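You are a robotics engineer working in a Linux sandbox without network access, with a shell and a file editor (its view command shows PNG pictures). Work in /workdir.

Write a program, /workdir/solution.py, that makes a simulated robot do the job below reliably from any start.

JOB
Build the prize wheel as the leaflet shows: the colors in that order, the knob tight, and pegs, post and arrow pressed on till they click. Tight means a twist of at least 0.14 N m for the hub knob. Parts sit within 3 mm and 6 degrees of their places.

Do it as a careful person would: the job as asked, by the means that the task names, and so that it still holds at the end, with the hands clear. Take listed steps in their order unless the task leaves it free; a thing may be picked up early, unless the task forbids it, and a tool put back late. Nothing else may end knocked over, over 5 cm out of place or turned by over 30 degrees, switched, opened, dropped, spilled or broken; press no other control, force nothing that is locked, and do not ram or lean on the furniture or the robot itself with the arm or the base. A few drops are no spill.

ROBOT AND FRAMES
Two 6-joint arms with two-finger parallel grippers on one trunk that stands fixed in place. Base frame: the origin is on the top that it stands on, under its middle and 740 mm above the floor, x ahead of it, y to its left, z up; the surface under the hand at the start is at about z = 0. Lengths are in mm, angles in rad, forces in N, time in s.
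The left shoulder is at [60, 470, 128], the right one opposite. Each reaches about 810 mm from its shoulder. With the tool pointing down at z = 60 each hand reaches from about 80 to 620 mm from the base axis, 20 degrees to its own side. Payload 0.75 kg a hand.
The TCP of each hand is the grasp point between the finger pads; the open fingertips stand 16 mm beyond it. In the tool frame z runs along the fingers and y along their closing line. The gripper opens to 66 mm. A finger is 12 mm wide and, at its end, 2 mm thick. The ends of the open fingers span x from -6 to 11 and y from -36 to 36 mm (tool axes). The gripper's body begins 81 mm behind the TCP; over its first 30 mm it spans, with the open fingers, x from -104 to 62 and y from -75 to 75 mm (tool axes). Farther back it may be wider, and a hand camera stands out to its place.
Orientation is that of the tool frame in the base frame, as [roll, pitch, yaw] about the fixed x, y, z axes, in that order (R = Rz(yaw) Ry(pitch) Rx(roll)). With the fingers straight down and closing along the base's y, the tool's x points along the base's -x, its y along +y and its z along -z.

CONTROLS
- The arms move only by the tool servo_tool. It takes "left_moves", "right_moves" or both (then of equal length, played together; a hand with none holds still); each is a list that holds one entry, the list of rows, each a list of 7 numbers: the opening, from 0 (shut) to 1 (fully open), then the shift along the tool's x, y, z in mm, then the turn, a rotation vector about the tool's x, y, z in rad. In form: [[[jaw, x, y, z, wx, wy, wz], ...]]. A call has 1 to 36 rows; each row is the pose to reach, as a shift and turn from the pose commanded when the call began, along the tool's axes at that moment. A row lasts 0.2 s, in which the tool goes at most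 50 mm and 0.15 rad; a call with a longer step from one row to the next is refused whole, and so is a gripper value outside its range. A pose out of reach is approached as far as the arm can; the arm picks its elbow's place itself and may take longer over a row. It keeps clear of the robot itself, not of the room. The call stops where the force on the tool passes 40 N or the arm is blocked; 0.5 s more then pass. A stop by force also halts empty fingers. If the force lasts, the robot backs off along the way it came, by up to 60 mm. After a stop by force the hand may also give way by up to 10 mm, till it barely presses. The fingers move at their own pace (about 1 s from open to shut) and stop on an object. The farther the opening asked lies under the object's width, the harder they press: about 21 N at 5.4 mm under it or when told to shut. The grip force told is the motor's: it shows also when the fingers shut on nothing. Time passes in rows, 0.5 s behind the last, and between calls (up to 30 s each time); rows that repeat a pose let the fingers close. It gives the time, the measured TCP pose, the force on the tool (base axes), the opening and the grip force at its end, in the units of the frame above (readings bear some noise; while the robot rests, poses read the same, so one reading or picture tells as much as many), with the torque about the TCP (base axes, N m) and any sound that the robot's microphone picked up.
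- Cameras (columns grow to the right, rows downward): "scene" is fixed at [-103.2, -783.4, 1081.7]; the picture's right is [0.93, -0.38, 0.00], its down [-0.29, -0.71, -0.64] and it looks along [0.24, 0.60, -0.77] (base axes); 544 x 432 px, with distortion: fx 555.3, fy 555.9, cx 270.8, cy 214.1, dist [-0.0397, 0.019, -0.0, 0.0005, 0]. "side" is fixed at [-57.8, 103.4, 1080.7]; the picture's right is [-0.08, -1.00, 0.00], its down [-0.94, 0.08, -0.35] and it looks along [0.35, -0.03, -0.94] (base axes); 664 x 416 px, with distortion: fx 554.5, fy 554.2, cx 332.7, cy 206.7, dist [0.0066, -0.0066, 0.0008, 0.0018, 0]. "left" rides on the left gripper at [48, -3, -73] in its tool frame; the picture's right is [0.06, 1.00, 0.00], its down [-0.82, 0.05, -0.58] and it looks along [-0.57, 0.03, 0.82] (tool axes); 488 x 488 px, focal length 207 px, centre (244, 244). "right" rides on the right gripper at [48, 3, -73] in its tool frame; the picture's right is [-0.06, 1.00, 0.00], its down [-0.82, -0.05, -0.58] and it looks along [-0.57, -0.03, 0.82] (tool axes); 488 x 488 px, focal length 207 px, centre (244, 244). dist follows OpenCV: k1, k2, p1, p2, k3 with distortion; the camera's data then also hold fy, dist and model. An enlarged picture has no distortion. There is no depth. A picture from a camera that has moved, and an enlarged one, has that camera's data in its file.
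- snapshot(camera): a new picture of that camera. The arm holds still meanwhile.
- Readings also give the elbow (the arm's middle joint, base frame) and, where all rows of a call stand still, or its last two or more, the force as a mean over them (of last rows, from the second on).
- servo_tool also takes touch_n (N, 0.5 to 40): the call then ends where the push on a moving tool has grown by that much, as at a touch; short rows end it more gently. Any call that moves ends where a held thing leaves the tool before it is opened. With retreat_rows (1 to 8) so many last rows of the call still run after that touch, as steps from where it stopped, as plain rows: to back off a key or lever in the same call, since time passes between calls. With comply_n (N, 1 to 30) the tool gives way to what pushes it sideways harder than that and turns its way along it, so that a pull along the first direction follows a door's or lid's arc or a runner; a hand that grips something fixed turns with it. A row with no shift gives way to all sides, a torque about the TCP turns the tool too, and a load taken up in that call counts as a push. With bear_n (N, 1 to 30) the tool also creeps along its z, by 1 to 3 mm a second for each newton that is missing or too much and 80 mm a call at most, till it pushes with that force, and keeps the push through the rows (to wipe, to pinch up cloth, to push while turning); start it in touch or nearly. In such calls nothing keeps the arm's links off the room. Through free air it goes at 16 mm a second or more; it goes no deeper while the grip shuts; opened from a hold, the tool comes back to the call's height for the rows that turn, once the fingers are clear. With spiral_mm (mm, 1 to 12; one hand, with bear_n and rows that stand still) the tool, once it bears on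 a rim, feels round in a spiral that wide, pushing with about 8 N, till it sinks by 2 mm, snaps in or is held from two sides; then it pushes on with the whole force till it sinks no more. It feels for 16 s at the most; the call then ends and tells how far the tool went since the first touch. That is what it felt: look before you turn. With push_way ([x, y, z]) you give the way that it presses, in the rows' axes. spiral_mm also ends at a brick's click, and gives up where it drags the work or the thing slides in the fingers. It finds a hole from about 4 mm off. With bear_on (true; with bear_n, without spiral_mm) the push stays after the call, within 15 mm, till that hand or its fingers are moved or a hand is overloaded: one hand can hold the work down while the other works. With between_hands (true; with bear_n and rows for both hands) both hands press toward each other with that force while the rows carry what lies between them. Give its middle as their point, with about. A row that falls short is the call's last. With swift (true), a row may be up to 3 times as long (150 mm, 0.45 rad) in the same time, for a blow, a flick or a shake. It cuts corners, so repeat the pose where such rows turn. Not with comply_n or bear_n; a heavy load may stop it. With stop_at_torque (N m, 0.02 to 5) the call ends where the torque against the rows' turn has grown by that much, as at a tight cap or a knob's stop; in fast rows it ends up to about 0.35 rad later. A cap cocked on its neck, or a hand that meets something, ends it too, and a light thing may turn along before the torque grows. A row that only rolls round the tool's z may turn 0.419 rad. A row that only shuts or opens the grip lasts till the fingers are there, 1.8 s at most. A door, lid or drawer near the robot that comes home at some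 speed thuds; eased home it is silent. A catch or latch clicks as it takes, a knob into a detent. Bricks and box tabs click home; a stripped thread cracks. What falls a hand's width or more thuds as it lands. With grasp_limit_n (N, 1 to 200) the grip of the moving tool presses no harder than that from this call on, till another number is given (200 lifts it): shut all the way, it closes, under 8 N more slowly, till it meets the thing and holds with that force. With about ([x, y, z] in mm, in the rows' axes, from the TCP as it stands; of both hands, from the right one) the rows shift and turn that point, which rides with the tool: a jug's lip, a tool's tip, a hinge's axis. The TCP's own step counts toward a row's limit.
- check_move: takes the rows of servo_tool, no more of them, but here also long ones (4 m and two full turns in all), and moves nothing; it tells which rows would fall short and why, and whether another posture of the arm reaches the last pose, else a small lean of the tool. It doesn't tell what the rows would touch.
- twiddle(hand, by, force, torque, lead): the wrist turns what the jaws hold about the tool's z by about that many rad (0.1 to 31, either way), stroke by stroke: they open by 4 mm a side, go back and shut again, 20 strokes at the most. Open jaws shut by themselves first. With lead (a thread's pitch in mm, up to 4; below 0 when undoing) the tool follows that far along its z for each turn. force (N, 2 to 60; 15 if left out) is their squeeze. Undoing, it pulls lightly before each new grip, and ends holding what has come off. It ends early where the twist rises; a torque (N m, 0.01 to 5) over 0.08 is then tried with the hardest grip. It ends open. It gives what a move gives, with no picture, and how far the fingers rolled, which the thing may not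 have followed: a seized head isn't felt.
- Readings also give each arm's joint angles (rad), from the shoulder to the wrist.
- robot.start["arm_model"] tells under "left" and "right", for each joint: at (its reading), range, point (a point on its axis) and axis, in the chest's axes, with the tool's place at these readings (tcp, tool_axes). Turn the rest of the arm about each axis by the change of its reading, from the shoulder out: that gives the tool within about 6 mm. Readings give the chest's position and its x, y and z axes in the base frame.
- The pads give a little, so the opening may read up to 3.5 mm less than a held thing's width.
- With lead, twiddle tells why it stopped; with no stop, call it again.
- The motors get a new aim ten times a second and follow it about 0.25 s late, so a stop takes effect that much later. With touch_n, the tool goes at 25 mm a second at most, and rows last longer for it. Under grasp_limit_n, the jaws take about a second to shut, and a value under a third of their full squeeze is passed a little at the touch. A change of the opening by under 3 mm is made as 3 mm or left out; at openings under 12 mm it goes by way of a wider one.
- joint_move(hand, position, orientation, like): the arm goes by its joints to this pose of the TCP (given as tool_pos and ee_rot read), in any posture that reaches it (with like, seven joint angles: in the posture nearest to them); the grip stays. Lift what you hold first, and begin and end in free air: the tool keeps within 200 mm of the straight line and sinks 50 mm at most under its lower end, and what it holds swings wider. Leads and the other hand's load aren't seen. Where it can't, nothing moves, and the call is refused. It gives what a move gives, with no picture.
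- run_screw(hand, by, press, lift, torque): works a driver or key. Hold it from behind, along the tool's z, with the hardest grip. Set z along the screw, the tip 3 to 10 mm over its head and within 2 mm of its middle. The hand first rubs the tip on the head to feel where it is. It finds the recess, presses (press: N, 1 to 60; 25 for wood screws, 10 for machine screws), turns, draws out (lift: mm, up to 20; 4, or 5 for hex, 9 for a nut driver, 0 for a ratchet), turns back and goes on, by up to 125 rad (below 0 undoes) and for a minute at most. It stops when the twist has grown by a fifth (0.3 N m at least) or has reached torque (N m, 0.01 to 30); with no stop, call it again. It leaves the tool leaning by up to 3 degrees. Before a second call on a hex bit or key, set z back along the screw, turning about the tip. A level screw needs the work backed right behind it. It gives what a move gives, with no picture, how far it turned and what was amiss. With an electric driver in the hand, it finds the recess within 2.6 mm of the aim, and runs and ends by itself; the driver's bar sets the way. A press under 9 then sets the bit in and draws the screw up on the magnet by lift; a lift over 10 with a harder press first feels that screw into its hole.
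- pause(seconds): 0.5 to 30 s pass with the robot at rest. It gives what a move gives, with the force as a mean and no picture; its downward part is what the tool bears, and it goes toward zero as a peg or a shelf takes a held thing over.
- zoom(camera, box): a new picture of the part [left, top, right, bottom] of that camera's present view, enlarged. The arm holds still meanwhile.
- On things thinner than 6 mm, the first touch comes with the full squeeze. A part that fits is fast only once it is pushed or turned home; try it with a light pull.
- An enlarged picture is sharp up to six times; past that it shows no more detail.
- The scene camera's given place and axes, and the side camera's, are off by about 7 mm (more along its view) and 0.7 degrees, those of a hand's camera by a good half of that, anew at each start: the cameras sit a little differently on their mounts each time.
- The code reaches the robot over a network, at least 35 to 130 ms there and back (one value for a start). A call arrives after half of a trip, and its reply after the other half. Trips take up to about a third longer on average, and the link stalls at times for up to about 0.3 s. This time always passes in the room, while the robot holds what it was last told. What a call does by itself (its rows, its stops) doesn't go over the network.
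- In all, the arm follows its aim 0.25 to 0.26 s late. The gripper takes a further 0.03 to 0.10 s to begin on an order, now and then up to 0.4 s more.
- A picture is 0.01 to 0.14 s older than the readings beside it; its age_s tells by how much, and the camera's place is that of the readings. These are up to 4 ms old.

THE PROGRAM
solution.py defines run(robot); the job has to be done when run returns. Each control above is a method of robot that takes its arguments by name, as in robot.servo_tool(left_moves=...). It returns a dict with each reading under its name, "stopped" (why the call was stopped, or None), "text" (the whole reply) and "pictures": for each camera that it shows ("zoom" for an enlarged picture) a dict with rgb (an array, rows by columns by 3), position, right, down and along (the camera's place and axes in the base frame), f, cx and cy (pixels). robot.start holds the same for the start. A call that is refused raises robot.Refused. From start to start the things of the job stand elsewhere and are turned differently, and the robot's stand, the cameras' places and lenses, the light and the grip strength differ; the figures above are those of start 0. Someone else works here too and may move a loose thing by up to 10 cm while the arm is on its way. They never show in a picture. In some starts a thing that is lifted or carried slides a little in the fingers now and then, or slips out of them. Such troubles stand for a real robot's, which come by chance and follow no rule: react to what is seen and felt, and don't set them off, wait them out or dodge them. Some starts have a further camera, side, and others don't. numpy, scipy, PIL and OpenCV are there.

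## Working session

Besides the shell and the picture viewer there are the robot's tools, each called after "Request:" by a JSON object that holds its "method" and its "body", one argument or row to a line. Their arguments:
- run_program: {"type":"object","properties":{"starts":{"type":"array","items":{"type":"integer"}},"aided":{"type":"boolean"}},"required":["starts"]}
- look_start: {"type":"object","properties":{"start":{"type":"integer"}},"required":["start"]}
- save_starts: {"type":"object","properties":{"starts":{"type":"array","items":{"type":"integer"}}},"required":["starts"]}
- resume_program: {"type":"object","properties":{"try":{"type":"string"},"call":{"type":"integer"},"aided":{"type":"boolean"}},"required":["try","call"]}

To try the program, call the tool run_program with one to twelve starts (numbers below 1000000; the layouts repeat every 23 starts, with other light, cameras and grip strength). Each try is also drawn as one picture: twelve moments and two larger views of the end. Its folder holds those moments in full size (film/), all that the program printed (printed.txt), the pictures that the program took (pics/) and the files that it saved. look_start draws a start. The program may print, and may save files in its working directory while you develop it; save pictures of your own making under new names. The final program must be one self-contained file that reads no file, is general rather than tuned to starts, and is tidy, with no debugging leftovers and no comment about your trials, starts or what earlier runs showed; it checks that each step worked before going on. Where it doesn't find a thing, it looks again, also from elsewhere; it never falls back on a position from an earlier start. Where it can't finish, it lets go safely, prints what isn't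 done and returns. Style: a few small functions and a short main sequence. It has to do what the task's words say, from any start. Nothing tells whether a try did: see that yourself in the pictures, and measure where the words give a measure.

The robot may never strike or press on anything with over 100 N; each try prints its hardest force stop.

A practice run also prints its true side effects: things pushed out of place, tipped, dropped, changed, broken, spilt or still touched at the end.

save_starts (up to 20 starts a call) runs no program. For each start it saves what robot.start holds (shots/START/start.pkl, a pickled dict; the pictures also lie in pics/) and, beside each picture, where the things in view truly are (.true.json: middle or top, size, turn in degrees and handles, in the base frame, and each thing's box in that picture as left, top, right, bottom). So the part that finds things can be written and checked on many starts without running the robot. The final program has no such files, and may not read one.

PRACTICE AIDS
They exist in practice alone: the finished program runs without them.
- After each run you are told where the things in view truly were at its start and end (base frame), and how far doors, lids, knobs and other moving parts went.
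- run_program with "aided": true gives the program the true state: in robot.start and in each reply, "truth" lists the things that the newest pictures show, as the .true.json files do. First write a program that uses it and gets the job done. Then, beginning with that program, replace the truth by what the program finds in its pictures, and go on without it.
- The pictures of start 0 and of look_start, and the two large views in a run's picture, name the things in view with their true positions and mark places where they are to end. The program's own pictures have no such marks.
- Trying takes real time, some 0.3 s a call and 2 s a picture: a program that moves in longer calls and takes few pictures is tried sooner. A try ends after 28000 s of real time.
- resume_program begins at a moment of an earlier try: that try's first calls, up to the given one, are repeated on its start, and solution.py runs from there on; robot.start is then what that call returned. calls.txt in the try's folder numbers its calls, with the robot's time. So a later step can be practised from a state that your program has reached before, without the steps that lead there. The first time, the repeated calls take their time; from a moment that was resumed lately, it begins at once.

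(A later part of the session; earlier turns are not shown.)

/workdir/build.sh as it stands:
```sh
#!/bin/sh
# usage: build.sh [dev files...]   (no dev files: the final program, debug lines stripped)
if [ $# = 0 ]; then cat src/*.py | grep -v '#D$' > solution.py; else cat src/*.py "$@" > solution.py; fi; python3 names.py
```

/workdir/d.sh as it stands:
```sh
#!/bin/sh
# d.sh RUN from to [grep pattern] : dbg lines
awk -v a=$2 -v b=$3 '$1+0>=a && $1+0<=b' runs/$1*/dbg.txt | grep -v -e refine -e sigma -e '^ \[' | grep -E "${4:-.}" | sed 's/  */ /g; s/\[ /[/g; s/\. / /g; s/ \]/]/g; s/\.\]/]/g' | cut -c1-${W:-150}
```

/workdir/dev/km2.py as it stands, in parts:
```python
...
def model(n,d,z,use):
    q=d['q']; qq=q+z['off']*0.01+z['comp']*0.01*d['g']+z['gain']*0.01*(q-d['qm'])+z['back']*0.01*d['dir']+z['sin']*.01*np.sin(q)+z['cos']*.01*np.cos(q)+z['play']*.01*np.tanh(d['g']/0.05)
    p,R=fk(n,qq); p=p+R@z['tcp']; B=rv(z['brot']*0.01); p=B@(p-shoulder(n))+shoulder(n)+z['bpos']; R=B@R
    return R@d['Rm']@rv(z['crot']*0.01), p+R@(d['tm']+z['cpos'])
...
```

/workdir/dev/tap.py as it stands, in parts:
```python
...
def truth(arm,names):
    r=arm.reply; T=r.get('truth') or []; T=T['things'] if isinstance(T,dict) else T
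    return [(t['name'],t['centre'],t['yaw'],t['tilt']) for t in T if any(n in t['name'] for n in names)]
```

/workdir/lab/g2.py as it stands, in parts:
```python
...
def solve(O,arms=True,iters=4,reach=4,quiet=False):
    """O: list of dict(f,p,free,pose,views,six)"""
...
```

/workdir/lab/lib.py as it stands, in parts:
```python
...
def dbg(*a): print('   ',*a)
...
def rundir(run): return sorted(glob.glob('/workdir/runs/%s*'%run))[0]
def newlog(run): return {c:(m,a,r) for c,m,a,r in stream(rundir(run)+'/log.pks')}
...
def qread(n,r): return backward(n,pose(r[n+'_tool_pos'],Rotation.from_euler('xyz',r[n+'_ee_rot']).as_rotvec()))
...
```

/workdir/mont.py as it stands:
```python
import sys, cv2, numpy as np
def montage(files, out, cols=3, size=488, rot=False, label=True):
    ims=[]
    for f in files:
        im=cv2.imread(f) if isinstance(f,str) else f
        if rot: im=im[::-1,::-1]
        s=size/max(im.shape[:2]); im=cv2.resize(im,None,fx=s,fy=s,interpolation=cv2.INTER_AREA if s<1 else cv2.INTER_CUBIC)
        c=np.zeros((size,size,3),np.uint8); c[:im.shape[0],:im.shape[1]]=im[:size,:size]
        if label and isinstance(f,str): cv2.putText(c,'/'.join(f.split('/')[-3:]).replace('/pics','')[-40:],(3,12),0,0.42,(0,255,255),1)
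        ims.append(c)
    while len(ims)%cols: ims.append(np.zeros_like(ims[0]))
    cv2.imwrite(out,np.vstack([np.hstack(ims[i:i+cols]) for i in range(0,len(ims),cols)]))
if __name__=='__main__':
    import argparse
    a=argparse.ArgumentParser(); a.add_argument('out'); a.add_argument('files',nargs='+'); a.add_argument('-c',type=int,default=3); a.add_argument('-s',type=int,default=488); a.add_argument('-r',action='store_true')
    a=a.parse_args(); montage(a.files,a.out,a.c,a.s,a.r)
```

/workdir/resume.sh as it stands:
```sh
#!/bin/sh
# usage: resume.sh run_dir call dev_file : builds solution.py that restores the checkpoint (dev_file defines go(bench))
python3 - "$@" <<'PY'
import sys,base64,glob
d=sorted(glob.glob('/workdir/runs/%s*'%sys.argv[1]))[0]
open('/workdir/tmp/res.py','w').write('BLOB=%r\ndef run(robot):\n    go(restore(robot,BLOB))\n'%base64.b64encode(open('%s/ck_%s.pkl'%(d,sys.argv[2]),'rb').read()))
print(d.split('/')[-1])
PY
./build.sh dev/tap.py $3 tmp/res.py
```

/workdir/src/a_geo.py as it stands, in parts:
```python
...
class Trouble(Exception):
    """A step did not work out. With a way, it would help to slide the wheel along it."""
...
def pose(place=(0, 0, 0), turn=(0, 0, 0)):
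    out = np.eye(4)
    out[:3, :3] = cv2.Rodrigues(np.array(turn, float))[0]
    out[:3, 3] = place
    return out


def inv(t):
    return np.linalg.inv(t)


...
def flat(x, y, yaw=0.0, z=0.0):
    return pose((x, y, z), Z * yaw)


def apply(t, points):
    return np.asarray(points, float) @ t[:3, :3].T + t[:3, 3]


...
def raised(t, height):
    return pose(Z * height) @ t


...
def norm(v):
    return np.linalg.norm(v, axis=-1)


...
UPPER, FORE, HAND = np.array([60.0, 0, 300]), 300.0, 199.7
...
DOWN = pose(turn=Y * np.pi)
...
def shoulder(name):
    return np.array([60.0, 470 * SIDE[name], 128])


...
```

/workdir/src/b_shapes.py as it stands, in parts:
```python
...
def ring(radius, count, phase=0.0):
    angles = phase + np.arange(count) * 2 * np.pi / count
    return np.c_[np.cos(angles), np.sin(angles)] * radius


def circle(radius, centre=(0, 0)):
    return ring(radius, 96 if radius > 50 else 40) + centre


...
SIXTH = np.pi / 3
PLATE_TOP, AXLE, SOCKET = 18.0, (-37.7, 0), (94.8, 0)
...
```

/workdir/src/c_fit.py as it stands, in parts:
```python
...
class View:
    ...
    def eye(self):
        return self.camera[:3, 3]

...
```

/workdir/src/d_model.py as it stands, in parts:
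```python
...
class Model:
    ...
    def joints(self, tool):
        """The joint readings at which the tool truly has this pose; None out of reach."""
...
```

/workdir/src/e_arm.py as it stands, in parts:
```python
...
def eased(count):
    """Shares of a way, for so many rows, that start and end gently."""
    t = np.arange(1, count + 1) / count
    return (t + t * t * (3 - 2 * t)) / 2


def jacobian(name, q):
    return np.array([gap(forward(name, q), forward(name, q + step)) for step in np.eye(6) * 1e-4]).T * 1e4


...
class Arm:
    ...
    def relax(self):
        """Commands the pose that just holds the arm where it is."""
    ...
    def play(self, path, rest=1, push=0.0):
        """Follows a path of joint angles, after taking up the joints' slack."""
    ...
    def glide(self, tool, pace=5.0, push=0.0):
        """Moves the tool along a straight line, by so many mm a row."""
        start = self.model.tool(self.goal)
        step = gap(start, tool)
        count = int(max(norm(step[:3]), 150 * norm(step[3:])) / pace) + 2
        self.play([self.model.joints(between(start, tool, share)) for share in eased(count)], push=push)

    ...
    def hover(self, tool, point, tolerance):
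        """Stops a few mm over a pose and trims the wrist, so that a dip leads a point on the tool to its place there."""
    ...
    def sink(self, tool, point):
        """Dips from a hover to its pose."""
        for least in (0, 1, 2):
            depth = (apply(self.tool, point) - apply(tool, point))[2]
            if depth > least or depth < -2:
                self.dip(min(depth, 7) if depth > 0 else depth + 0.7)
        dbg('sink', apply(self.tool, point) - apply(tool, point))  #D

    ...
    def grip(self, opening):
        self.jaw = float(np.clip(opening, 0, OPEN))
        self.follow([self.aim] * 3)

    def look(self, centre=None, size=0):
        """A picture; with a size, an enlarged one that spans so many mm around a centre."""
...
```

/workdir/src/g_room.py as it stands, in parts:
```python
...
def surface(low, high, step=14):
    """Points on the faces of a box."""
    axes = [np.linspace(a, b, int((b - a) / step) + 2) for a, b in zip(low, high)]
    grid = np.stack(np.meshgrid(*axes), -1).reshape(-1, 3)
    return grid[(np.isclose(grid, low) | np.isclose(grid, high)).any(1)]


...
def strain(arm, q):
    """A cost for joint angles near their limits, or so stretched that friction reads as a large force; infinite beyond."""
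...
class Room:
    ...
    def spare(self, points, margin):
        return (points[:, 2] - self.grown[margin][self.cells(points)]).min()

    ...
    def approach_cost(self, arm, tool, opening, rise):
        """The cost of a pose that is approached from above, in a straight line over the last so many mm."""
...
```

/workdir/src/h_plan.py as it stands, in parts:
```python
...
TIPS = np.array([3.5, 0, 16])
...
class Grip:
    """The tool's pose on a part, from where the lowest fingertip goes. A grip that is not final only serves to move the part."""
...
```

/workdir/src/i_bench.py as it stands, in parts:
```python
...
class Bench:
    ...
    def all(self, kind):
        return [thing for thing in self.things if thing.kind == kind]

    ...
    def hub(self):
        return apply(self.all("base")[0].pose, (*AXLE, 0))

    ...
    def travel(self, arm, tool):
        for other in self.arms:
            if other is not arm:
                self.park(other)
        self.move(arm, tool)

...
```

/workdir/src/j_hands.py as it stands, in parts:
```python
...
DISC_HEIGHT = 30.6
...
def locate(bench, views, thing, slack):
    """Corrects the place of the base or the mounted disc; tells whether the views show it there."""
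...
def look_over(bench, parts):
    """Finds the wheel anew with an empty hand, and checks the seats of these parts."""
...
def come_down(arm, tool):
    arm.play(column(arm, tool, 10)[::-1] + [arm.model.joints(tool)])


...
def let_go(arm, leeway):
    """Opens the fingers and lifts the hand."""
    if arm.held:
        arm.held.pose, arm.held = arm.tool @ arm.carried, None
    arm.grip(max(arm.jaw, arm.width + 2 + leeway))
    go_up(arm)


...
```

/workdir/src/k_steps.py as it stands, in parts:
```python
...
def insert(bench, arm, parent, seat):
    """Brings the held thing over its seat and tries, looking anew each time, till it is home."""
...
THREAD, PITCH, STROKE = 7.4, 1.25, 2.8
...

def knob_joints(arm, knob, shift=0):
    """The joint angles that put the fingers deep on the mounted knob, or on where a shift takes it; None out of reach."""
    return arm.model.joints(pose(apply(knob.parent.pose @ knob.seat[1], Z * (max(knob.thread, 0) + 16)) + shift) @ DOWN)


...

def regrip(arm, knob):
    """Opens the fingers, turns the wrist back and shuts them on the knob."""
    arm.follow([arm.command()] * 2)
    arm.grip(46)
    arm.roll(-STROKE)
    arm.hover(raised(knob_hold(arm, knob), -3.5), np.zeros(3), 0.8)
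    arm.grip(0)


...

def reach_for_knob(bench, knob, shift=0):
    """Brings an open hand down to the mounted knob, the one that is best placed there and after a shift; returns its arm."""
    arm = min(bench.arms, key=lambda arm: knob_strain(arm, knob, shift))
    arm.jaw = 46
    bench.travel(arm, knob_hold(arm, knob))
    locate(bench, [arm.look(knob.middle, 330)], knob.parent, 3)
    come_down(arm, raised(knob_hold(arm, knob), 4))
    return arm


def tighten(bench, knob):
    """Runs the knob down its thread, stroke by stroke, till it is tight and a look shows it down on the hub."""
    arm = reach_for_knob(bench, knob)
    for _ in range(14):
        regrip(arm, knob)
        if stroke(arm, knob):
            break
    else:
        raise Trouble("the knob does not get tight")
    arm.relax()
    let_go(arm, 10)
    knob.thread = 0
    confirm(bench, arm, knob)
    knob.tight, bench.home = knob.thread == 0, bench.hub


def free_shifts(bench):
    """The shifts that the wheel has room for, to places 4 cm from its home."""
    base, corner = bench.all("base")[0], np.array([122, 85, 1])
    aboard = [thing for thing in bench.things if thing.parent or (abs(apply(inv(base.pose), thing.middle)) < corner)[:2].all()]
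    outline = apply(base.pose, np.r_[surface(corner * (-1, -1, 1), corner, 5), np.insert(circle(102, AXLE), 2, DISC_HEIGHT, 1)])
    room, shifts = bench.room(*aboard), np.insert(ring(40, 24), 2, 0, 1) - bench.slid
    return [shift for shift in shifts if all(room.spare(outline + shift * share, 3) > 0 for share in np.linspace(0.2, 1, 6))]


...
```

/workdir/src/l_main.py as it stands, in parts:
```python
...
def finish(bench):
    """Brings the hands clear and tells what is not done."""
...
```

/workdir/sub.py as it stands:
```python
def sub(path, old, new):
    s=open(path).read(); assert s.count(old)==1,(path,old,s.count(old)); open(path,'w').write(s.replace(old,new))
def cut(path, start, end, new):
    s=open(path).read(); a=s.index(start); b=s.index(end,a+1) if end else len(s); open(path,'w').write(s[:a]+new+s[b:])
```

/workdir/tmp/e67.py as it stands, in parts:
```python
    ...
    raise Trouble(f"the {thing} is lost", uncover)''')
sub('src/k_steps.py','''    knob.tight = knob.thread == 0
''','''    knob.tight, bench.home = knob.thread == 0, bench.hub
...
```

```bash
cd /workdir; W=300 ./d.sh 048_start19 908 1300 'slid|SLIDE|TROUBLE|FURTHER|found|CHECK|drag|TEXT|twist' | head -60; cd lab; cat > s7.py <<'EOF'
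from lib import *
log=newlog('048_start19')
import re
cs=[int(l.split()[0]) for l in open(rundir('048_start19')+'/dbg.txt') if 'slide ' in l]
for c0 in cs:
  for c in range(c0-2,c0+7):
    if c in log:
        m,a,r=log[c]
        if 'right_force' in r: print(c,m,r['right_tool_pos'],r['right_force'],r['right_moment'],r['right_gripper_width'],np.round(qread('right',r),3),r['stopped'])
  print()
EOF
python3 s7.py
```

```text
 948 TROUBLE no hand can mount the peg
 948 CHECKPOINT trouble cpu 3
 976 slide right [-29.04 -30.12 0] [('wheel base', [344.0, -30.0, 37.0], -178.0, 0), ('hub knob', [382.0, -29.0, 72.0], 11.0, 0)]
 977 TEXT servo_tool stopped in row 5 (right hand): the force on the tool passed its limit at 40 N (the readings are from after the stop); the commanded pose is now the measured one
 978 FURTHER the right arm stopped in row 5 (right hand): the force on the tool passed its limit at 40 N (the readings are from after the stop); the commanded pose is now the measured one
1044 TEXT servo_tool heard: snap
1047 CHECKPOINT peg cpu 25
1079 TEXT servo_tool heard: snap
1082 CHECKPOINT post cpu 29
1126 TEXT servo_tool heard: snap
1129 CHECKPOINT arrow cpu 34
1154 slide right [28.77 -28.67 0] [('wheel base', [343.0, -31.0, 37.0], -179.0, 0), ('hub knob', [381.0, -31.0, 72.0], 11.0, 0)]
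1155 slid [6.85 -9.22 -0.37] [28.72 -28.46 2.23] [5.9, 28.2, -2.7] [-0.4, -0.13, -0.16] [('wheel base', [350.0, -39.0, 37.0], 180.0, 0), ('hub knob', [387.0, -40.0, 72.0], 13.0, 0)]
1156 slid [30.77 -31.45 -0.57] [50.64 -47.92 2.23] [-22.7, -10.0, -16.0] [0.47, -0.33, -0.22] [('wheel base', [374.0, -59.0, 37.0], 177.0, 0), ('hub knob', [411.0, -61.0, 72.0], 13.0, 0)]
1156 slid [30.77 -31.45 -0.57] [50.64 -47.92 2.23] [-22.7, -10.0, -16.0] [0.47, -0.33, -0.22] [('wheel base', [374.0, -59.0, 37.0], 177.0, 0), ('hub knob', [411.0, -61.0, 72.0], 13.0, 0)]
1156 slid [30.77 -31.45 -0.57] [50.64 -47.92 2.23] [-22.7, -10.0, -16.0] [0.47, -0.33, -0.22] [('wheel base', [374.0, -59.0, 37.0], 177.0, 0), ('hub knob', [411.0, -61.0, 72.0], 13.0, 0)]
1172 SLIDE TEST True
1184 slide right [-41.85 69.39 0] [('wheel base', [375.0, -60.0, 37.0], 177.0, 0), ('hub knob', [412.0, -62.0, 72.0], 13.0, 0)]
1185 TEXT servo_tool stopped in row 11 (right hand): the force on the tool passed its limit at 40 N (the readings are from after the stop); the commanded pose is now the measured one
1187 TEXT servo_tool stopped in row 4 (right hand): the force on the tool passed its limit at 40 N (the readings are from after the stop); the commanded pose is now the measured one
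974 servo_tool [380.0, -28.2, 83.4] [1.2, 0.2, 3.7] [-0.17, 0.21, 0.03] 46.1 [ 0.922  0.726  0.944  0.06   1.458 -2.804] None
975 servo_tool [380.3, -27.6, 80.9] [3.0, 3.7, 6.2] [-0.26, 0.28, 0.01] 46.1 [ 0.922  0.726  0.952  0.06   1.445 -2.804] None
976 servo_tool [380.2, -27.8, 79.8] [11.5, 13.4, 14.2] [-0.35, 0.35, 0.08] 32.2 [ 0.923  0.727  0.954  0.058  1.443 -2.804] None
977 servo_tool [379.2, -29.8, 80.0] [-16.2, -21.8, -7.7] [0.25, -0.33, -0.08] 32.2 [ 0.922  0.697  1.008  0.059  1.398 -2.796] stopped in row 5 (right hand): the force on the tool passed its limit at 40 N (the readings are from after the stop); the commanded pose is now the measured one
978 joint_move [379.2, -29.7, 80.0] [8.4, 11.8, 4.7] [-0.41, 0.19, -0.02] 32.2 [ 0.922  0.698  1.007  0.059  1.398 -2.796] None
979 joint_move [379.2, -29.7, 80.0] [8.7, 10.8, 4.1] [-0.39, 0.25, -0.01] 32.2 [ 0.922  0.698  1.007  0.059  1.398 -2.796] None
980 servo_tool [379.2, -29.7, 80.0] [8.3, 10.8, 4.6] [-0.42, 0.19, -0.04] 32.2 [ 0.922  0.698  1.007  0.059  1.398 -2.796] None
981 servo_tool [379.2, -29.7, 80.0] [6.5, 9.1, 3.1] [-0.38, 0.22, 0.01] 32.2 [ 0.922  0.697  1.009  0.058  1.397 -2.796] None
982 joint_move [379.2, -29.7, 80.0] [6.7, 8.5, 3.4] [-0.41, 0.21, -0.03] 32.2 [ 0.922  0.697  1.009  0.058  1.397 -2.796] None

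1152 servo_tool [378.4, -28.1, 79.2] [3.4, 3.0, 5.9] [-0.27, 0.26, -0.02] 45.7 [ 0.926  0.718  0.973  0.058  1.43  -2.802] None
1153 servo_tool [378.9, -28.7, 79.0] [1.8, 4.7, -1.2] [0.23, -0.27, 0.01] 45.7 [ 0.924  0.719  0.972  0.058  1.432 -2.801] None
1154 servo_tool [378.8, -29.4, 77.4] [5.5, 6.9, -0.2] [-0.33, 0.17, -0.04] 31.0 [ 0.923  0.719  0.978  0.059  1.429 -2.8  ] None
1155 servo_tool [385.9, -38.5, 77.4] [5.9, 28.2, -2.7] [-0.4, -0.13, -0.16] 31.0 [ 0.891  0.701  1.012  0.089  1.409 -2.866] None
1156 servo_tool [410.1, -60.5, 77.2] [-22.7, -10.0, -16.0] [0.47, -0.33, -0.22] 31.0 [ 0.828  0.697  1.019  0.096  1.411 -2.927] None
1157 joint_move [411.0, -60.8, 77.4] [6.9, 7.8, 1.4] [-0.19, 0.34, 0.01] 31.0 [ 0.828  0.699  1.014  0.093  1.414 -2.926] None
1158 servo_tool [411.0, -60.3, 77.4] [8.2, 9.5, 2.0] [-0.28, 0.2, 0.04] 42.8 [ 0.828  0.699  1.015  0.094  1.411 -2.927] None
1159 servo_tool [410.1, -61.0, 128.7] [-3.3, -4.9, -8.5] [0.21, -0.3, -0.05] 42.8 [ 0.827  0.681  0.875  0.096  1.572 -2.917] None
1160 servo_tool [372.7, -44.2, 166.4] [14.8, 23.4, 6.2] [-0.23, 0.25, -0.04] 65.9 [ 1.017  0.55   0.994 -0.213  1.503 -0.576] None

1182 servo_tool [410.8, -60.9, 81.6] [2.1, 1.2, -6.3] [0.3, -0.24, 0.02] 45.9 [ 0.839  0.685  1.024  0.062  1.406 -2.801] None
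1183 servo_tool [411.4, -60.2, 82.1] [3.1, 3.6, -1.4] [-0.31, 0.19, 0.03] 45.9 [ 0.839  0.686  1.021  0.062  1.405 -2.801] None
1184 servo_tool [412.1, -60.4, 82.4] [1.9, 1.3, -0.4] [-0.15, -0.02, 0.0] 31.9 [ 0.838  0.685  1.022  0.063  1.403 -2.801] None
1185 servo_tool [412.5, -58.5, 81.8] [13.6, 15.6, 6.5] [-0.13, 0.2, 0.01] 31.9 [ 0.845  0.711  0.976  0.047  1.442 -2.775] stopped in row 11 (right hand): the force on the tool passed its limit at 40 N (the readings are from after the stop); the commanded pose is now the measured one
1186 joint_move [412.5, -58.6, 81.9] [5.0, 6.1, 2.2] [0.0, 0.4, 0.06] 31.9 [ 0.845  0.711  0.977  0.047  1.442 -2.775] None
1187 servo_tool [411.0, -62.2, 82.1] [13.3, 16.0, 8.5] [-0.22, 0.48, 0.05] 31.9 [ 0.843  0.717  0.965  0.047  1.473 -2.767] stopped in row 4 (right hand): the force on the tool passed its limit at 40 N (the readings are from after the stop); the commanded pose is now the measured one
1188 joint_move [411.0, -62.2, 82.1] [4.2, 6.1, 0.2] [0.18, 0.28, -0.01] 31.9 [ 0.843  0.717  0.965  0.047  1.473 -2.767] None
```

```bash
cd /workdir && cat > dev/slides2.py <<'EOF'
def go(bench):
    base,knob=bench.all('base')[0],bench.all('knob')[0]; arm=bench.arms[1]
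    def show(tag): dbg(tag,arm.tool[:3,3],arm.q,arm.reply['right_force'],round(float(norm(np.array(arm.reply['right_force']))),1),arm.width,truth(arm,['base','knob']))
    def take_at(tilt):
        out=(bench.hub-shoulder('right'))*(1,1,0); heading=np.arctan2(out[1],out[0]); out/=norm(out)
        tool=pose(knob.pose[:3,3])@Grip(pose(Z*3),heading,33,tilt).tool
        dbg('axis',tool[:3,2],arm.model.joints(tool))
        arm.jaw=46; bench.travel(arm,tool); locate(bench,[arm.look(knob.middle,330)],knob.parent,3)
        tool=pose(knob.pose[:3,3])@Grip(pose(Z*3),heading,33,tilt).tool
        come_down(arm,raised(tool,8)); arm.hover(tool,TIPS,0.8); arm.sink(tool,TIPS); arm.grip(0); show('gripped'); return out,arm.tool[:3,3].copy()
    def leave(start):
        arm.relax(); base.pose=pose((arm.tool[:3,3]-start)*(1,1,0))@base.pose; let_go(arm,10); show('left')
    try:
        tilt=0.5 if (Grip(pose(),0,33,0.5).tool[0,2]>0) else -0.5
        out,start=take_at(tilt)
        for d in [-8]*5+[8]*4:
            arm.glide(pose(out*d)@arm.model.tool(arm.goal),3); show('A %d'%d)
        leave(start)
    except Trouble as t: dbg('TROUBLE',t); arm.relax(); let_go(arm,10)
    try:
        look_over(bench,[])
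        out,start=take_at(0.1*np.sign(tilt)); arm.relax()
        for d in [1]*5+[-1]*5:
            arm.play([arm.goal+np.eye(6)[4]*0.04*d*s for s in (0.33,0.67,1)]); show('B %d'%d)
        leave(start)
    except Trouble as t: dbg('TROUBLE',t); arm.relax(); let_go(arm,10)
EOF
./resume.sh 046_start19 908 dev/slides2.py
```

```text
046_start19
```

Request:
{"method": "resume_program", "body": {
  "try": "046_start19",
  "call": 908,
  "aided": true
}}

```text
start 19: the program ran to its end; ended at 1809 s after 59 calls; force stops 0; side effects: none; picture: runs/049_start19/film.png
truly, at the start (base frame, mm): wheel base middle [344.0, -30.0, 37.0], turned -178.0 degrees; thrust bearing middle [341.0, 486.0, 6.0], turned -79.0 degrees; prize wheel disc middle [352.0, 277.0, 15.0], turned -84.0 degrees; red wedge middle [167.0, -348.0, 7.0], turned -150.0 degrees; blue wedge middle [357.0, -184.0, 7.0], turned -163.0 degrees; yellow wedge middle [95.0, -112.0, 7.0], turned -115.0 degrees; purple wedge middle [507.0, -201.0, 7.0], turned 49.0 degrees; orange wedge middle [5.0, -108.0, 7.0], turned -84.0 degrees; green wedge middle [215.0, -220.0, 7.0], turned -108.0 degrees; wheel peg middle [9.0, 316.0, 7.0], turned 48.0 degrees; wheel peg middle [181.0, 153.0, 7.0], turned 83.0 degrees; wheel peg middle [418.0, 97.0, 7.0], turned 53.0 degrees; wheel peg middle [177.0, -28.0, 7.0], turned 102.0 degrees; wheel peg middle [219.0, 102.0, 7.0], turned -2.0 degrees; wheel peg middle [-36.0, -242.0, 7.0], turned -130.0 degrees; hub knob middle [159.0, 204.0, 11.0], turned 31.0 degrees
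truly, at the end (base frame, mm): wheel base middle [335.0, -45.0, 37.0], turned 180.0 degrees; prize wheel disc middle [372.0, -46.0, 45.0], turned -61.0 degrees; red wedge middle [374.0, 14.0, 44.0], turned 179.0 degrees; blue wedge middle [322.0, -15.0, 44.0], turned -121.0 degrees; yellow wedge middle [321.0, -74.0, 44.0], turned -61.0 degrees; purple wedge middle [371.0, -104.0, 44.0], turned -1.0 degrees; orange wedge middle [423.0, -76.0, 44.0], turned 59.0 degrees; green wedge middle [425.0, -16.0, 44.0], turned 119.0 degrees; wheel peg middle [421.0, 35.0, 53.0], turned 103.0 degrees; wheel peg middle [278.0, -44.0, 53.0], turned 178.0 degrees; wheel peg middle [327.0, 37.0, 53.0], turned 98.0 degrees; wheel peg middle [418.0, -128.0, 53.0], turned -63.0 degrees; wheel peg middle [324.0, -126.0, 53.0], turned -111.0 degrees; wheel peg middle [-36.0, -242.0, 7.0], turned -130.0 degrees; hub knob middle [372.0, -45.0, 72.0], turned 10.0 degrees; pointer post middle [93.0, 201.0, 31.0], turned -82.0 degrees
```

```bash
cd /workdir; W=300 ./d.sh 049_start19 908 1300 | sed "s/wheel base/b/; s/hub knob/k/" | head -60
```

```text
 908 axis [0.28 0.39 -0.88] [0.92 0.37 1.64 0.06 0.61 -0.01]
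 910 locate disc 171 0.93 [0.4 1.03 -0.31 -0 0 -0]
 914 hover 2 3.2 [0.07 0.54 0.27]
 916 sink [0.07 0.7 0.66]
 917 gripped [380.28 -34.97 82.02] [0.93 0.38 1.63 0.05 0.61 -0] [-5.4, -4.6, 4.6] 8.5 32.2 [('b', [344.0, -30.0, 37.0], -178.0, 0), ('k', [382.0, -29.0, 72.0], 11.0, 0)]
 918 A -8 [378.14 -38.72 82.37] [0.92 0.36 1.66 0.05 0.59 -0] [16.5, 22.6, -6.8] 28.8 32.2 [('b', [342.0, -33.0, 37.0], -179.0, 0), ('k', [380.0, -33.0, 72.0], 11.0, 0)]
 919 A -8 [374.03 -45.54 82.29] [0.92 0.34 1.69 0.05 0.58 -0] [17.9, 23.6, -4.8] 30.0 32.2 [('b', [338.0, -39.0, 37.0], -180.0, 0), ('k', [376.0, -39.0, 72.0], 10.0, 0)]
 920 A -8 [370.04 -51.91 82.46] [0.92 0.32 1.73 0.06 0.56 -0.01] [19.0, 25.7, -4.7] 32.3 32.2 [('b', [334.0, -45.0, 37.0], 179.0, 0), ('k', [372.0, -45.0, 72.0], 10.0, 0)]
 921 A -8 [365.04 -58.32 82.69] [0.92 0.29 1.76 0.06 0.55 -0] [19.5, 24.2, -4.4] 31.4 32.0 [('b', [330.0, -51.0, 37.0], 179.0, 0), ('k', [367.0, -52.0, 72.0], 9.0, 0)]
 922 A -8 [361 -64.49 82.51] [0.92 0.27 1.8 0.05 0.54 0] [19.3, 24.7, -5.3] 31.8 32.0 [('b', [325.0, -57.0, 37.0], 178.0, 0), ('k', [363.0, -58.0, 72.0], 9.0, 0)]
 923 A 8 [360.87 -64.52 82.27] [0.92 0.28 1.78 0.06 0.57 -0] [-14.4, -18.8, 2.0] 23.8 32.0 [('b', [325.0, -57.0, 37.0], 178.0, 0), ('k', [363.0, -58.0, 72.0], 9.0, 0)]
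 924 A 8 [363.89 -59.84 81.89] [0.92 0.3 1.75 0.06 0.59 -0.01] [-19.7, -26.6, 5.6] 33.6 32.0 [('b', [328.0, -53.0, 37.0], 179.0, 0), ('k', [366.0, -54.0, 72.0], 9.0, 0)]
 925 A 8 [368.53 -53.75 82.09] [0.92 0.32 1.71 0.06 0.6 -0.01] [-19.2, -27.2, 6.0] 33.8 32.0 [('b', [333.0, -47.0, 37.0], 180.0, 0), ('k', [370.0, -47.0, 72.0], 10.0, 0)]
 926 A 8 [373.19 -46.76 81.99] [0.92 0.34 1.67 0.05 0.62 -0.01] [-20.1, -27.4, 5.2] 34.4 32.2 [('b', [337.0, -41.0, 37.0], -179.0, 0), ('k', [375.0, -41.0, 72.0], 10.0, 0)]
 929 left [373.07 -46.31 127.14] [0.92 0.29 1.6 0.06 0.74 -0.02] [-0.3, 0.0, -8.5] 8.5 44.3 [('b', [337.0, -41.0, 37.0], -179.0, 0), ('k', [375.0, -41.0, 72.0], 10.0, 0)]
 941 locate disc 1863 0.85 [0.78 0.9 0.23 0 0 -0.02]
 941 locate base 508 0.91 [-0.04 0.62 -0.41 0 -0 -0.02]
 941 locate disc 1861 0.85 [0.02 0.07 0.22 0 0 0.02]
 941 axis [0.06 0.08 -1] [0.92 0.59 1.2 0.06 1.23 -0.01]
 944 locate disc 195 0.96 [-0.47 -0.33 0.75 0 0 -0]
 950 hover 4 2.71 [-0.67 -0.37 -0.06]
 952 sink [-0.31 -1.02 -1.05]
 953 gripped [376.58 -42.24 80.28] [0.92 0.59 1.2 0.06 1.24 -0.01] [-11.1, -14.3, 0.4] 18.1 32.0 [('b', [337.0, -41.0, 37.0], -179.0, 0), ('k', [375.0, -41.0, 72.0], 10.0, 0)]
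 955 B 1 [375.34 -44.94 80.36] [0.92 0.59 1.2 0.06 1.26 -0.01] [5.5, 8.2, -4.2] 10.7 32.0 [('b', [336.0, -43.0, 37.0], -180.0, 0), ('k', [373.0, -43.0, 72.0], 10.0, 0)]
 956 B 1 [371.46 -50.82 80.31] [0.92 0.59 1.19 0.06 1.3 -0.01] [9.8, 12.1, 0.6] 15.6 31.9 [('b', [332.0, -49.0, 37.0], 179.0, 0), ('k', [370.0, -49.0, 72.0], 9.0, 0)]
 957 B 1 [366.3 -58.76 80.3] [0.92 0.59 1.19 0.06 1.34 -0.01] [3.4, 4.6, -4.9] 7.5 31.9 [('b', [327.0, -56.0, 37.0], 178.0, 0), ('k', [364.0, -57.0, 72.0], 8.0, 0)]
 958 B 1 [361.83 -64.71 80.2] [0.92 0.59 1.2 0.06 1.38 -0] [5.6, 7.7, -3.4] 10.1 31.9 [('b', [322.0, -62.0, 37.0], 177.0, 0), ('k', [360.0, -63.0, 72.0], 7.0, 0)]
 959 B 1 [356.65 -72.09 80.11] [0.92 0.59 1.19 0.06 1.43 0] [1.5, -0.3, -6.9] 7.1 31.9 [('b', [317.0, -69.0, 37.0], 177.0, 0), ('k', [355.0, -71.0, 72.0], 7.0, 0)]
 960 B -1 [356.56 -72.09 80.03] [0.92 0.59 1.19 0.06 1.42 -0] [1.8, -0.6, 5.7] 6.0 31.9 [('b', [317.0, -69.0, 37.0], 177.0, 0), ('k', [355.0, -71.0, 72.0], 7.0, 0)]
 961 B -1 [360.28 -66.25 79.87] [0.92 0.59 1.2 0.06 1.39 -0.01] [2.4, 1.6, 10.3] 10.7 31.9 [('b', [321.0, -64.0, 37.0], 178.0, 0), ('k', [358.0, -65.0, 72.0], 8.0, 0)]
 962 B -1 [364.09 -61.29 79.93] [0.92 0.59 1.2 0.06 1.35 -0.01] [-3.9, -8.7, 5.6] 11.1 31.9 [('b', [325.0, -59.0, 37.0], 179.0, 0), ('k', [362.0, -60.0, 72.0], 9.0, 0)]
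 963 B -1 [369.07 -54.29 79.86] [0.92 0.59 1.2 0.06 1.31 -0.01] [-4.1, -6.5, 6.3] 9.9 31.9 [('b', [330.0, -53.0, 37.0], 179.0, 0), ('k', [367.0, -53.0, 72.0], 9.0, 0)]
 964 B -1 [374.38 -46.76 80.22] [0.92 0.59 1.2 0.06 1.26 -0.02] [2.7, 0.7, 7.8] 8.3 31.9 [('b', [335.0, -45.0, 37.0], 180.0, 0), ('k', [372.0, -45.0, 72.0], 9.0, 0)]
 967 left [374.59 -47.01 126.26] [0.92 0.56 1.09 0.06 1.4 -0.02] [-1.9, -2.6, -9.0] 9.6 43.9 [('b', [335.0, -45.0, 37.0], 180.0, 0), ('k', [372.0, -45.0, 72.0], 10.0, 0)]
```

```bash
cd /workdir && cat > tmp/e68.py <<'EOF'
from sub import *
cut('src/k_steps.py','def knob_joints(','def regrip(','''def knob_joints(arm, knob):
    """The joint angles that put the fingers deep on the mounted knob; None out of reach."""
    return arm.model.joints(pose(apply(knob.parent.pose @ knob.seat[1], Z * (max(knob.thread, 0) + 16))) @ DOWN)


def knob_hold(arm, knob):
    """The tool's pose on the mounted knob, with the wrist turned back."""
    q = knob_joints(arm, knob)
    if strain(arm, q) == np.inf:
        raise Trouble("the knob is out of reach")
    return arm.model.tool(np.r_[q[:5], -STROKE])


''')
cut('src/k_steps.py','def reach_for_knob(','    for _ in range(14):','''def tighten(bench, knob):
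    """Runs the knob down its thread, stroke by stroke, till it is tight and a look shows it down on the hub."""
    arm = min(bench.arms, key=lambda arm: strain(arm, knob_joints(arm, knob)))
    arm.jaw = 46
    bench.travel(arm, knob_hold(arm, knob))
    locate(bench, [arm.look(knob.middle, 330)], knob.parent, 3)
    come_down(arm, raised(knob_hold(arm, knob), 4))
''')
cut('src/k_steps.py','def free_shifts(',None,'''# ---------------------------------------------------------------- moving the wheel a little

def free_shifts(bench):
    """The shifts that the wheel has room for, to places 4 cm from its home."""
    base, corner = bench.all("base")[0], np.array([122, 85, 1])
    aboard = [thing for thing in bench.things if thing.parent or (abs(apply(inv(base.pose), thing.middle)) < corner)[:2].all()]
    outline = apply(base.pose, np.r_[surface(corner * (-1, -1, 1), corner, 5), np.insert(circle(102, AXLE), 2, DISC_HEIGHT, 1)])
    room, shifts = bench.room(*aboard), np.insert(ring(38, 24), 2, 0, 1) - bench.slid
    return [shift for shift in shifts if all(room.spare(outline + shift * share, 3) > 0 for share in np.linspace(0.2, 1, 6))]


def push_hold(arm, knob, shift, side):
    """The pose of the open hand round the knob, leaning back, from which one finger pushes it along a shift."""
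    outward = (knob.middle - shoulder(arm.name)) * (1, 1, 0)
    lean = np.cross(Z, outward) * (shift @ outward) / (outward @ outward) / (2 * HAND)
    return pose(apply(knob.pose, Z * 3), lean) @ flat(0, 0, np.arctan2(shift[1], shift[0]) + side * np.pi / 2) @ DOWN @ pose(-TIPS)


def swing(arm, shift):
    """Moves the fingertips by a shift with the first joint and the wrist alone, whose friction reads as little force."""
    end = apply(arm.tool, TIPS) + shift
    for _ in range(4):
        rest = (end - apply(arm.tool, TIPS))[:2]
        if norm(rest) > 3:
            turn, pitch = np.linalg.solve(jacobian(arm.name, arm.q)[:2, [0, 4]], 0.9 * rest)
            arm.play([arm.goal + np.array([turn, 0, 0, 0, pitch, turn]) * share for share in eased(int(norm(rest) / 3) + 2)])
        dbg('  swing', end - apply(arm.tool, TIPS), arm.reply[arm.name + '_force'], truth(arm, ['base', 'knob']))  #D
    arm.relax()


def slide_wheel(bench, way):
    """Pushes the wheel by its tight knob along a way, as far as there is room; tells whether it could."""
    base, knob, way = bench.all("base")[0], bench.all("knob")[0], way / norm(way[:2])
    room, shifts = bench.room(knob), [shift for shift in free_shifts(bench) if knob.tight and shift @ way > 10]
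    cost, *best = min(((room.approach_cost(arm, push_hold(arm, knob, shift, side), 46, 20) - shift @ way, arm, shift, side)
                       for arm, shift, side in itertools.product(bench.arms, shifts, (1, -1))), key=cheapest, default=(np.inf,))
    if cost == np.inf:
        return False
    arm, shift, side = best
    arm.jaw, slack = 46, 5 * shift / norm(shift)
    bench.travel(arm, push_hold(arm, knob, shift, side))
    locate(bench, [arm.look(knob.middle, 330)], knob.parent, 3)
    come_down(arm, push_hold(arm, knob, shift, side))
    arm.relax()
    dbg('slide', arm.name, shift, truth(arm, ['base', 'knob']))  #D
    swing(arm, apply(knob.pose, Z * 3) + shift + slack - apply(arm.tool, TIPS))
    base.pose = pose((apply(arm.tool, TIPS) - slack - knob.middle) * (1, 1, 0)) @ base.pose
    let_go(arm, 10)
    look_over(bench, [])
    return True
''')
EOF
PYTHONPATH=. python3 tmp/e68.py
cat > dev/slides.py <<'EOF'
def go(bench):
    try:
        for k in range(7):
            dbg('SLIDE TEST',slide_wheel(bench,(apply(flat(0,0,2*SIXTH+0.3),bench.slid) if norm(bench.slid)>20 else -X-Y)),bench.slid)
        knob=bench.all('knob')[0]; arm=bench.arms[1]
    except Trouble as trouble: print("not finished:", trouble)
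    finish(bench)
EOF
./resume.sh 046_start19 908 dev/slides.py
```

```text
046_start19
```

Request:
{"method": "resume_program", "body": {
  "try": "046_start19",
  "call": 908,
  "aided": true
}}

```text
start 19: the program ran to its end; ended at 2286 s after 169 calls; force stops 0; side effects: none; picture: runs/050_start19/film.png
truly, at the start (base frame, mm): wheel base middle [344.0, -30.0, 37.0], turned -178.0 degrees; thrust bearing middle [341.0, 486.0, 6.0], turned -79.0 degrees; prize wheel disc middle [352.0, 277.0, 15.0], turned -84.0 degrees; red wedge middle [167.0, -348.0, 7.0], turned -150.0 degrees; blue wedge middle [357.0, -184.0, 7.0], turned -163.0 degrees; yellow wedge middle [95.0, -112.0, 7.0], turned -115.0 degrees; purple wedge middle [507.0, -201.0, 7.0], turned 49.0 degrees; orange wedge middle [5.0, -108.0, 7.0], turned -84.0 degrees; green wedge middle [215.0, -220.0, 7.0], turned -108.0 degrees; wheel peg middle [9.0, 316.0, 7.0], turned 48.0 degrees; wheel peg middle [181.0, 153.0, 7.0], turned 83.0 degrees; wheel peg middle [418.0, 97.0, 7.0], turned 53.0 degrees; wheel peg middle [177.0, -28.0, 7.0], turned 102.0 degrees; wheel peg middle [219.0, 102.0, 7.0], turned -2.0 degrees; wheel peg middle [-36.0, -242.0, 7.0], turned -130.0 degrees; hub knob middle [159.0, 204.0, 11.0], turned 31.0 degrees
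truly, at the end (base frame, mm): wheel base middle [370.0, -15.0, 37.0], turned -173.0 degrees; prize wheel disc middle [407.0, -10.0, 45.0], turned -49.0 degrees; red wedge middle [395.0, 48.0, 44.0], turned -169.0 degrees; blue wedge middle [351.0, 9.0, 44.0], turned -109.0 degrees; yellow wedge middle [362.0, -49.0, 44.0], turned -49.0 degrees; purple wedge middle [418.0, -69.0, 44.0], turned 11.0 degrees; orange wedge middle [463.0, -30.0, 44.0], turned 71.0 degrees; green wedge middle [452.0, 28.0, 44.0], turned 131.0 degrees; wheel peg middle [438.0, 79.0, 53.0], turned 115.0 degrees; wheel peg middle [315.0, -28.0, 53.0], turned -170.0 degrees; wheel peg middle [346.0, 61.0, 53.0], turned 110.0 degrees; wheel peg middle [469.0, -81.0, 53.0], turned -51.0 degrees; wheel peg middle [377.0, -99.0, 53.0], turned -99.0 degrees; wheel peg middle [-36.0, -242.0, 7.0], turned -130.0 degrees; hub knob middle [407.0, -11.0, 72.0], turned 17.0 degrees; pointer post middle [93.0, 201.0, 31.0], turned -82.0 degrees
not done: 1 x peg
not done: 1 x post
not done: 1 x arrow
```

```bash
cd /workdir; W=300 ./d.sh 050_start19 908 1300 | sed "s/wheel base/b/; s/hub knob/k/" | uniq | head -90
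```

```text
 910 locate disc 228 0.94 [0.92 1.67 0.53 -0 -0 -0]
 912 slide right [-26.87 -26.87 0] [('b', [344.0, -30.0, 37.0], -178.0, 0), ('k', [382.0, -29.0, 72.0], 11.0, 0)]
 913 swing [-9.2 -2.01 -1.76] [9.2, 7.7, -2.0] [('b', [328.0, -50.0, 37.0], 178.0, 0), ('k', [365.0, -51.0, 72.0], 8.0, 0)]
 914 swing [-5.35 2.35 -2.58] [13.4, 10.7, -3.0] [('b', [325.0, -53.0, 37.0], 177.0, 0), ('k', [362.0, -55.0, 72.0], 7.0, 0)]
 915 swing [-2.52 4 -3.33] [6.6, -0.8, -5.0] [('b', [322.0, -55.0, 37.0], 177.0, 0), ('k', [359.0, -57.0, 72.0], 7.0, 0)]
 916 swing [-2.28 3.3 -3.37] [7.1, -4.0, -2.6] [('b', [322.0, -55.0, 37.0], 177.0, 0), ('k', [359.0, -57.0, 72.0], 7.0, 0)]
 931 locate disc 1825 0.86 [1.93 2.08 0.66 0 0 -0.07]
 931 locate base 317 0.52 [4.24 9.46 0.05 -0 -0 -0.01]
 931 locate disc 1820 0.87 [0 -0 0.66 0 0 -0]
 931 SLIDE TEST True [-21.63 -25.96 0]
 934 locate disc 215 0.96 [0.21 -0.43 0.71 0 0 0]
 936 slide right [54.54 44.96 0] [('b', [322.0, -55.0, 37.0], 177.0, 0), ('k', [359.0, -57.0, 72.0], 7.0, 0)]
 937 swing [11.74 -0.6 1.62] [-9.2, -5.0, 2.0] [('b', [362.0, -17.0, 37.0], -176.0, 0), ('k', [399.0, -15.0, 72.0], 14.0, 0)]
 938 swing [6.49 -4.22 1.29] [-22.3, -17.0, -3.4] [('b', [367.0, -14.0, 37.0], -176.0, 0), ('k', [404.0, -11.0, 72.0], 14.0, 0)]
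 939 swing [4.48 -4.7 0.81] [-11.1, -2.2, 2.4] [('b', [369.0, -14.0, 37.0], -176.0, 0), ('k', [406.0, -11.0, 72.0], 14.0, 0)]
 940 swing [3.82 -3.59 1.04] [-16.6, -4.7, -3.5] [('b', [369.0, -14.0, 37.0], -176.0, 0), ('k', [406.0, -11.0, 72.0], 14.0, 0)]
 956 locate disc 1678 0.79 [-3.06 -1.59 0.56 0 0 0.21]
 956 locate base 292 0.61 [0.12 0.35 0.33 0.01 0 0.03]
 956 locate disc 1704 0.8 [-0.05 -1.5 0.49 0.01 0 -0.03]
 956 SLIDE TEST True [25.88 20.3 0]
 959 locate disc 208 0.93 [0.1 -0.29 0.9 -0 -0 -0]
 961 slide right [-63.88 -20.3 0] [('b', [369.0, -14.0, 37.0], -176.0, 0), ('k', [406.0, -11.0, 72.0], 14.0, 0)]
 962 swing [-26.94 10.82 -1.71] [19.6, 12.2, 0.8] [('b', [334.0, -33.0, 37.0], -179.0, 0), ('k', [371.0, -32.0, 72.0], 11.0, 0)]
 963 swing [-6.34 8.63 -2.71] [11.1, -6.0, -4.1] [('b', [313.0, -32.0, 37.0], -178.0, 0), ('k', [351.0, -30.0, 72.0], 12.0, 0)]
 964 swing [-2.06 4.65 -2.42] [16.1, 1.1, 2.4] [('b', [309.0, -30.0, 37.0], -177.0, 0), ('k', [346.0, -28.0, 72.0], 13.0, 0)]
 965 swing [-1.91 3.71 -2.12] [4.7, -21.2, -2.3] [('b', [309.0, -29.0, 37.0], -177.0, 0), ('k', [346.0, -27.0, 72.0], 13.0, 0)]
 980 locate disc 1748 0.8 [0.66 8.47 0.32 -0 0 -0.02]
 980 locate base 533 0.95 [-0.41 0.24 -0.47 -0 0 -0]
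 980 locate disc 1771 0.8 [0.38 -0.17 0.34 -0 0 0]
 980 SLIDE TEST True [-34.53 4.24 0]
 983 locate disc 190 0.93 [-0.15 -0.22 0.45 0 -0 -0]
 985 slide right [61.4 -31.11 0] [('b', [308.0, -29.0, 37.0], -177.0, 0), ('k', [346.0, -27.0, 72.0], 13.0, 0)]
 986 swing [33.4 -19.22 0.61] [-12.3, 9.7, -0.4] [('b', [333.0, -41.0, 37.0], -179.0, 0), ('k', [371.0, -40.0, 72.0], 11.0, 0)]
 987 swing [6.09 -2.82 0.34] [-6.0, 17.4, 3.2] [('b', [360.0, -56.0, 37.0], 179.0, 0), ('k', [398.0, -57.0, 72.0], 9.0, 0)]
 988 swing [0.92 -0.17 0.38] [-8.0, 14.9, 2.7] [('b', [365.0, -59.0, 37.0], 179.0, 0), ('k', [403.0, -60.0, 72.0], 9.0, 0)]
1003 locate disc 1779 0.85 [-2.66 -2.51 0.49 0 0 -0.06]
1003 locate base 280 0.54 [3.96 9.56 -0.1 -0 -0 0]
1003 locate disc 1791 0.85 [0 0 0.49 0 0 0]
1003 SLIDE TEST True [21.87 -28.4 0]
1005 locate disc 217 0.91 [-0.53 -0.26 0.84 0.01 0 0]
1007 slide right [-21.87 66.4 0] [('b', [366.0, -59.0, 37.0], 179.0, 0), ('k', [403.0, -60.0, 72.0], 9.0, 0)]
1008 swing [-27.78 27.56 0.5] [13.7, -7.9, 5.1] [('b', [359.0, -32.0, 37.0], -175.0, 0), ('k', [397.0, -29.0, 72.0], 15.0, 0)]
1009 swing [-7.55 3.94 -0.82] [14.8, -9.7, 0.7] [('b', [342.0, -10.0, 37.0], -171.0, 0), ('k', [379.0, -4.0, 72.0], 18.0, 0)]
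1010 swing [-0.86 -0.51 -0.41] [25.2, 6.7, 5.5] [('b', [337.0, -5.0, 37.0], -170.0, 0), ('k', [374.0, 1.0, 72.0], 19.0, 0)]
1026 locate disc 1236 0.58 [-8.04 -5.36 0.78 0.01 0.01 0.17]
1026 locate base 210 0.39 [5.02 -10.81 0.06 0 -0 0.01]
1026 locate disc 1449 0.68 [-0.31 1.16 0.65 -0.01 0.01 -0.01]
1026 SLIDE TEST True [-7.06 32.94 0]
1030 locate disc 223 0.93 [-0.04 -0.89 0.83 0 0 0]
1032 slide right [-11.94 -65.85 0] [('b', [337.0, -5.0, 37.0], -170.0, 0), ('k', [374.0, 1.0, 72.0], 19.0, 0)]
1033 swing [7.02 -14.5 -4.55] [8.1, 20.5, 0.7] [('b', [322.0, -50.0, 37.0], -177.0, 0), ('k', [359.0, -48.0, 72.0], 13.0, 0)]
1034 swing [8.24 -5.62 -5.89] [11.8, 29.0, 3.8] [('b', [321.0, -57.0, 37.0], -179.0, 0), ('k', [359.0, -56.0, 72.0], 11.0, 0)]
1035 swing [5.66 -0.22 -6.18] [-4.6, 12.1, -2.1] [('b', [323.0, -62.0, 37.0], 180.0, 0), ('k', [360.0, -62.0, 72.0], 10.0, 0)]
1036 swing [4.43 -0.47 -6.12] [-6.6, 10.4, 0.5] [('b', [323.0, -62.0, 37.0], 180.0, 0), ('k', [360.0, -62.0, 72.0], 9.0, 0)]
1051 locate disc 1765 0.85 [3.21 2.32 0.37 0 0 -0.16]
1051 locate base 310 0.52 [4.15 8.68 0.16 -0 0 0.01]
1051 locate disc 1793 0.85 [-0.02 0.01 0.38 0 0 -0]
1051 SLIDE TEST True [-20.88 -30.34 0]
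1054 locate disc 214 0.96 [0.4 -0.47 0.74 0 0 0]
1056 slide right [53.79 49.34 0] [('b', [323.0, -62.0, 37.0], 180.0, 0), ('k', [360.0, -62.0, 72.0], 10.0, 0)]
1057 swing [10.72 1.72 1.96] [-13.6, -11.9, 0.6] [('b', [363.0, -21.0, 37.0], -174.0, 0), ('k', [400.0, -17.0, 72.0], 16.0, 0)]
1058 swing [2.22 -2.45 0.65] [-18.6, -16.3, -4.2] [('b', [370.0, -15.0, 37.0], -173.0, 0), ('k', [407.0, -11.0, 72.0], 17.0, 0)]
1059 swing [2.17 -2.58 0.69] [-8.8, -2.1, 1.2] [('b', [370.0, -15.0, 37.0], -173.0, 0), ('k', [407.0, -11.0, 72.0], 17.0, 0)]
1060 swing [2.17 -2.39 0.7] [-15.2, -9.9, -2.2] [('b', [370.0, -15.0, 37.0], -173.0, 0), ('k', [407.0, -11.0, 72.0], 17.0, 0)]
1076 locate disc 1693 0.79 [-4.05 -0.48 0.83 0 -0 0.11]
1076 locate base 279 0.55 [4 -8.79 -0.18 -0 -0 0.01]
1076 locate disc 1676 0.79 [0.04 -0.06 0.84 0 -0 0]
1076 SLIDE TEST True [26.81 20.26 0]
```

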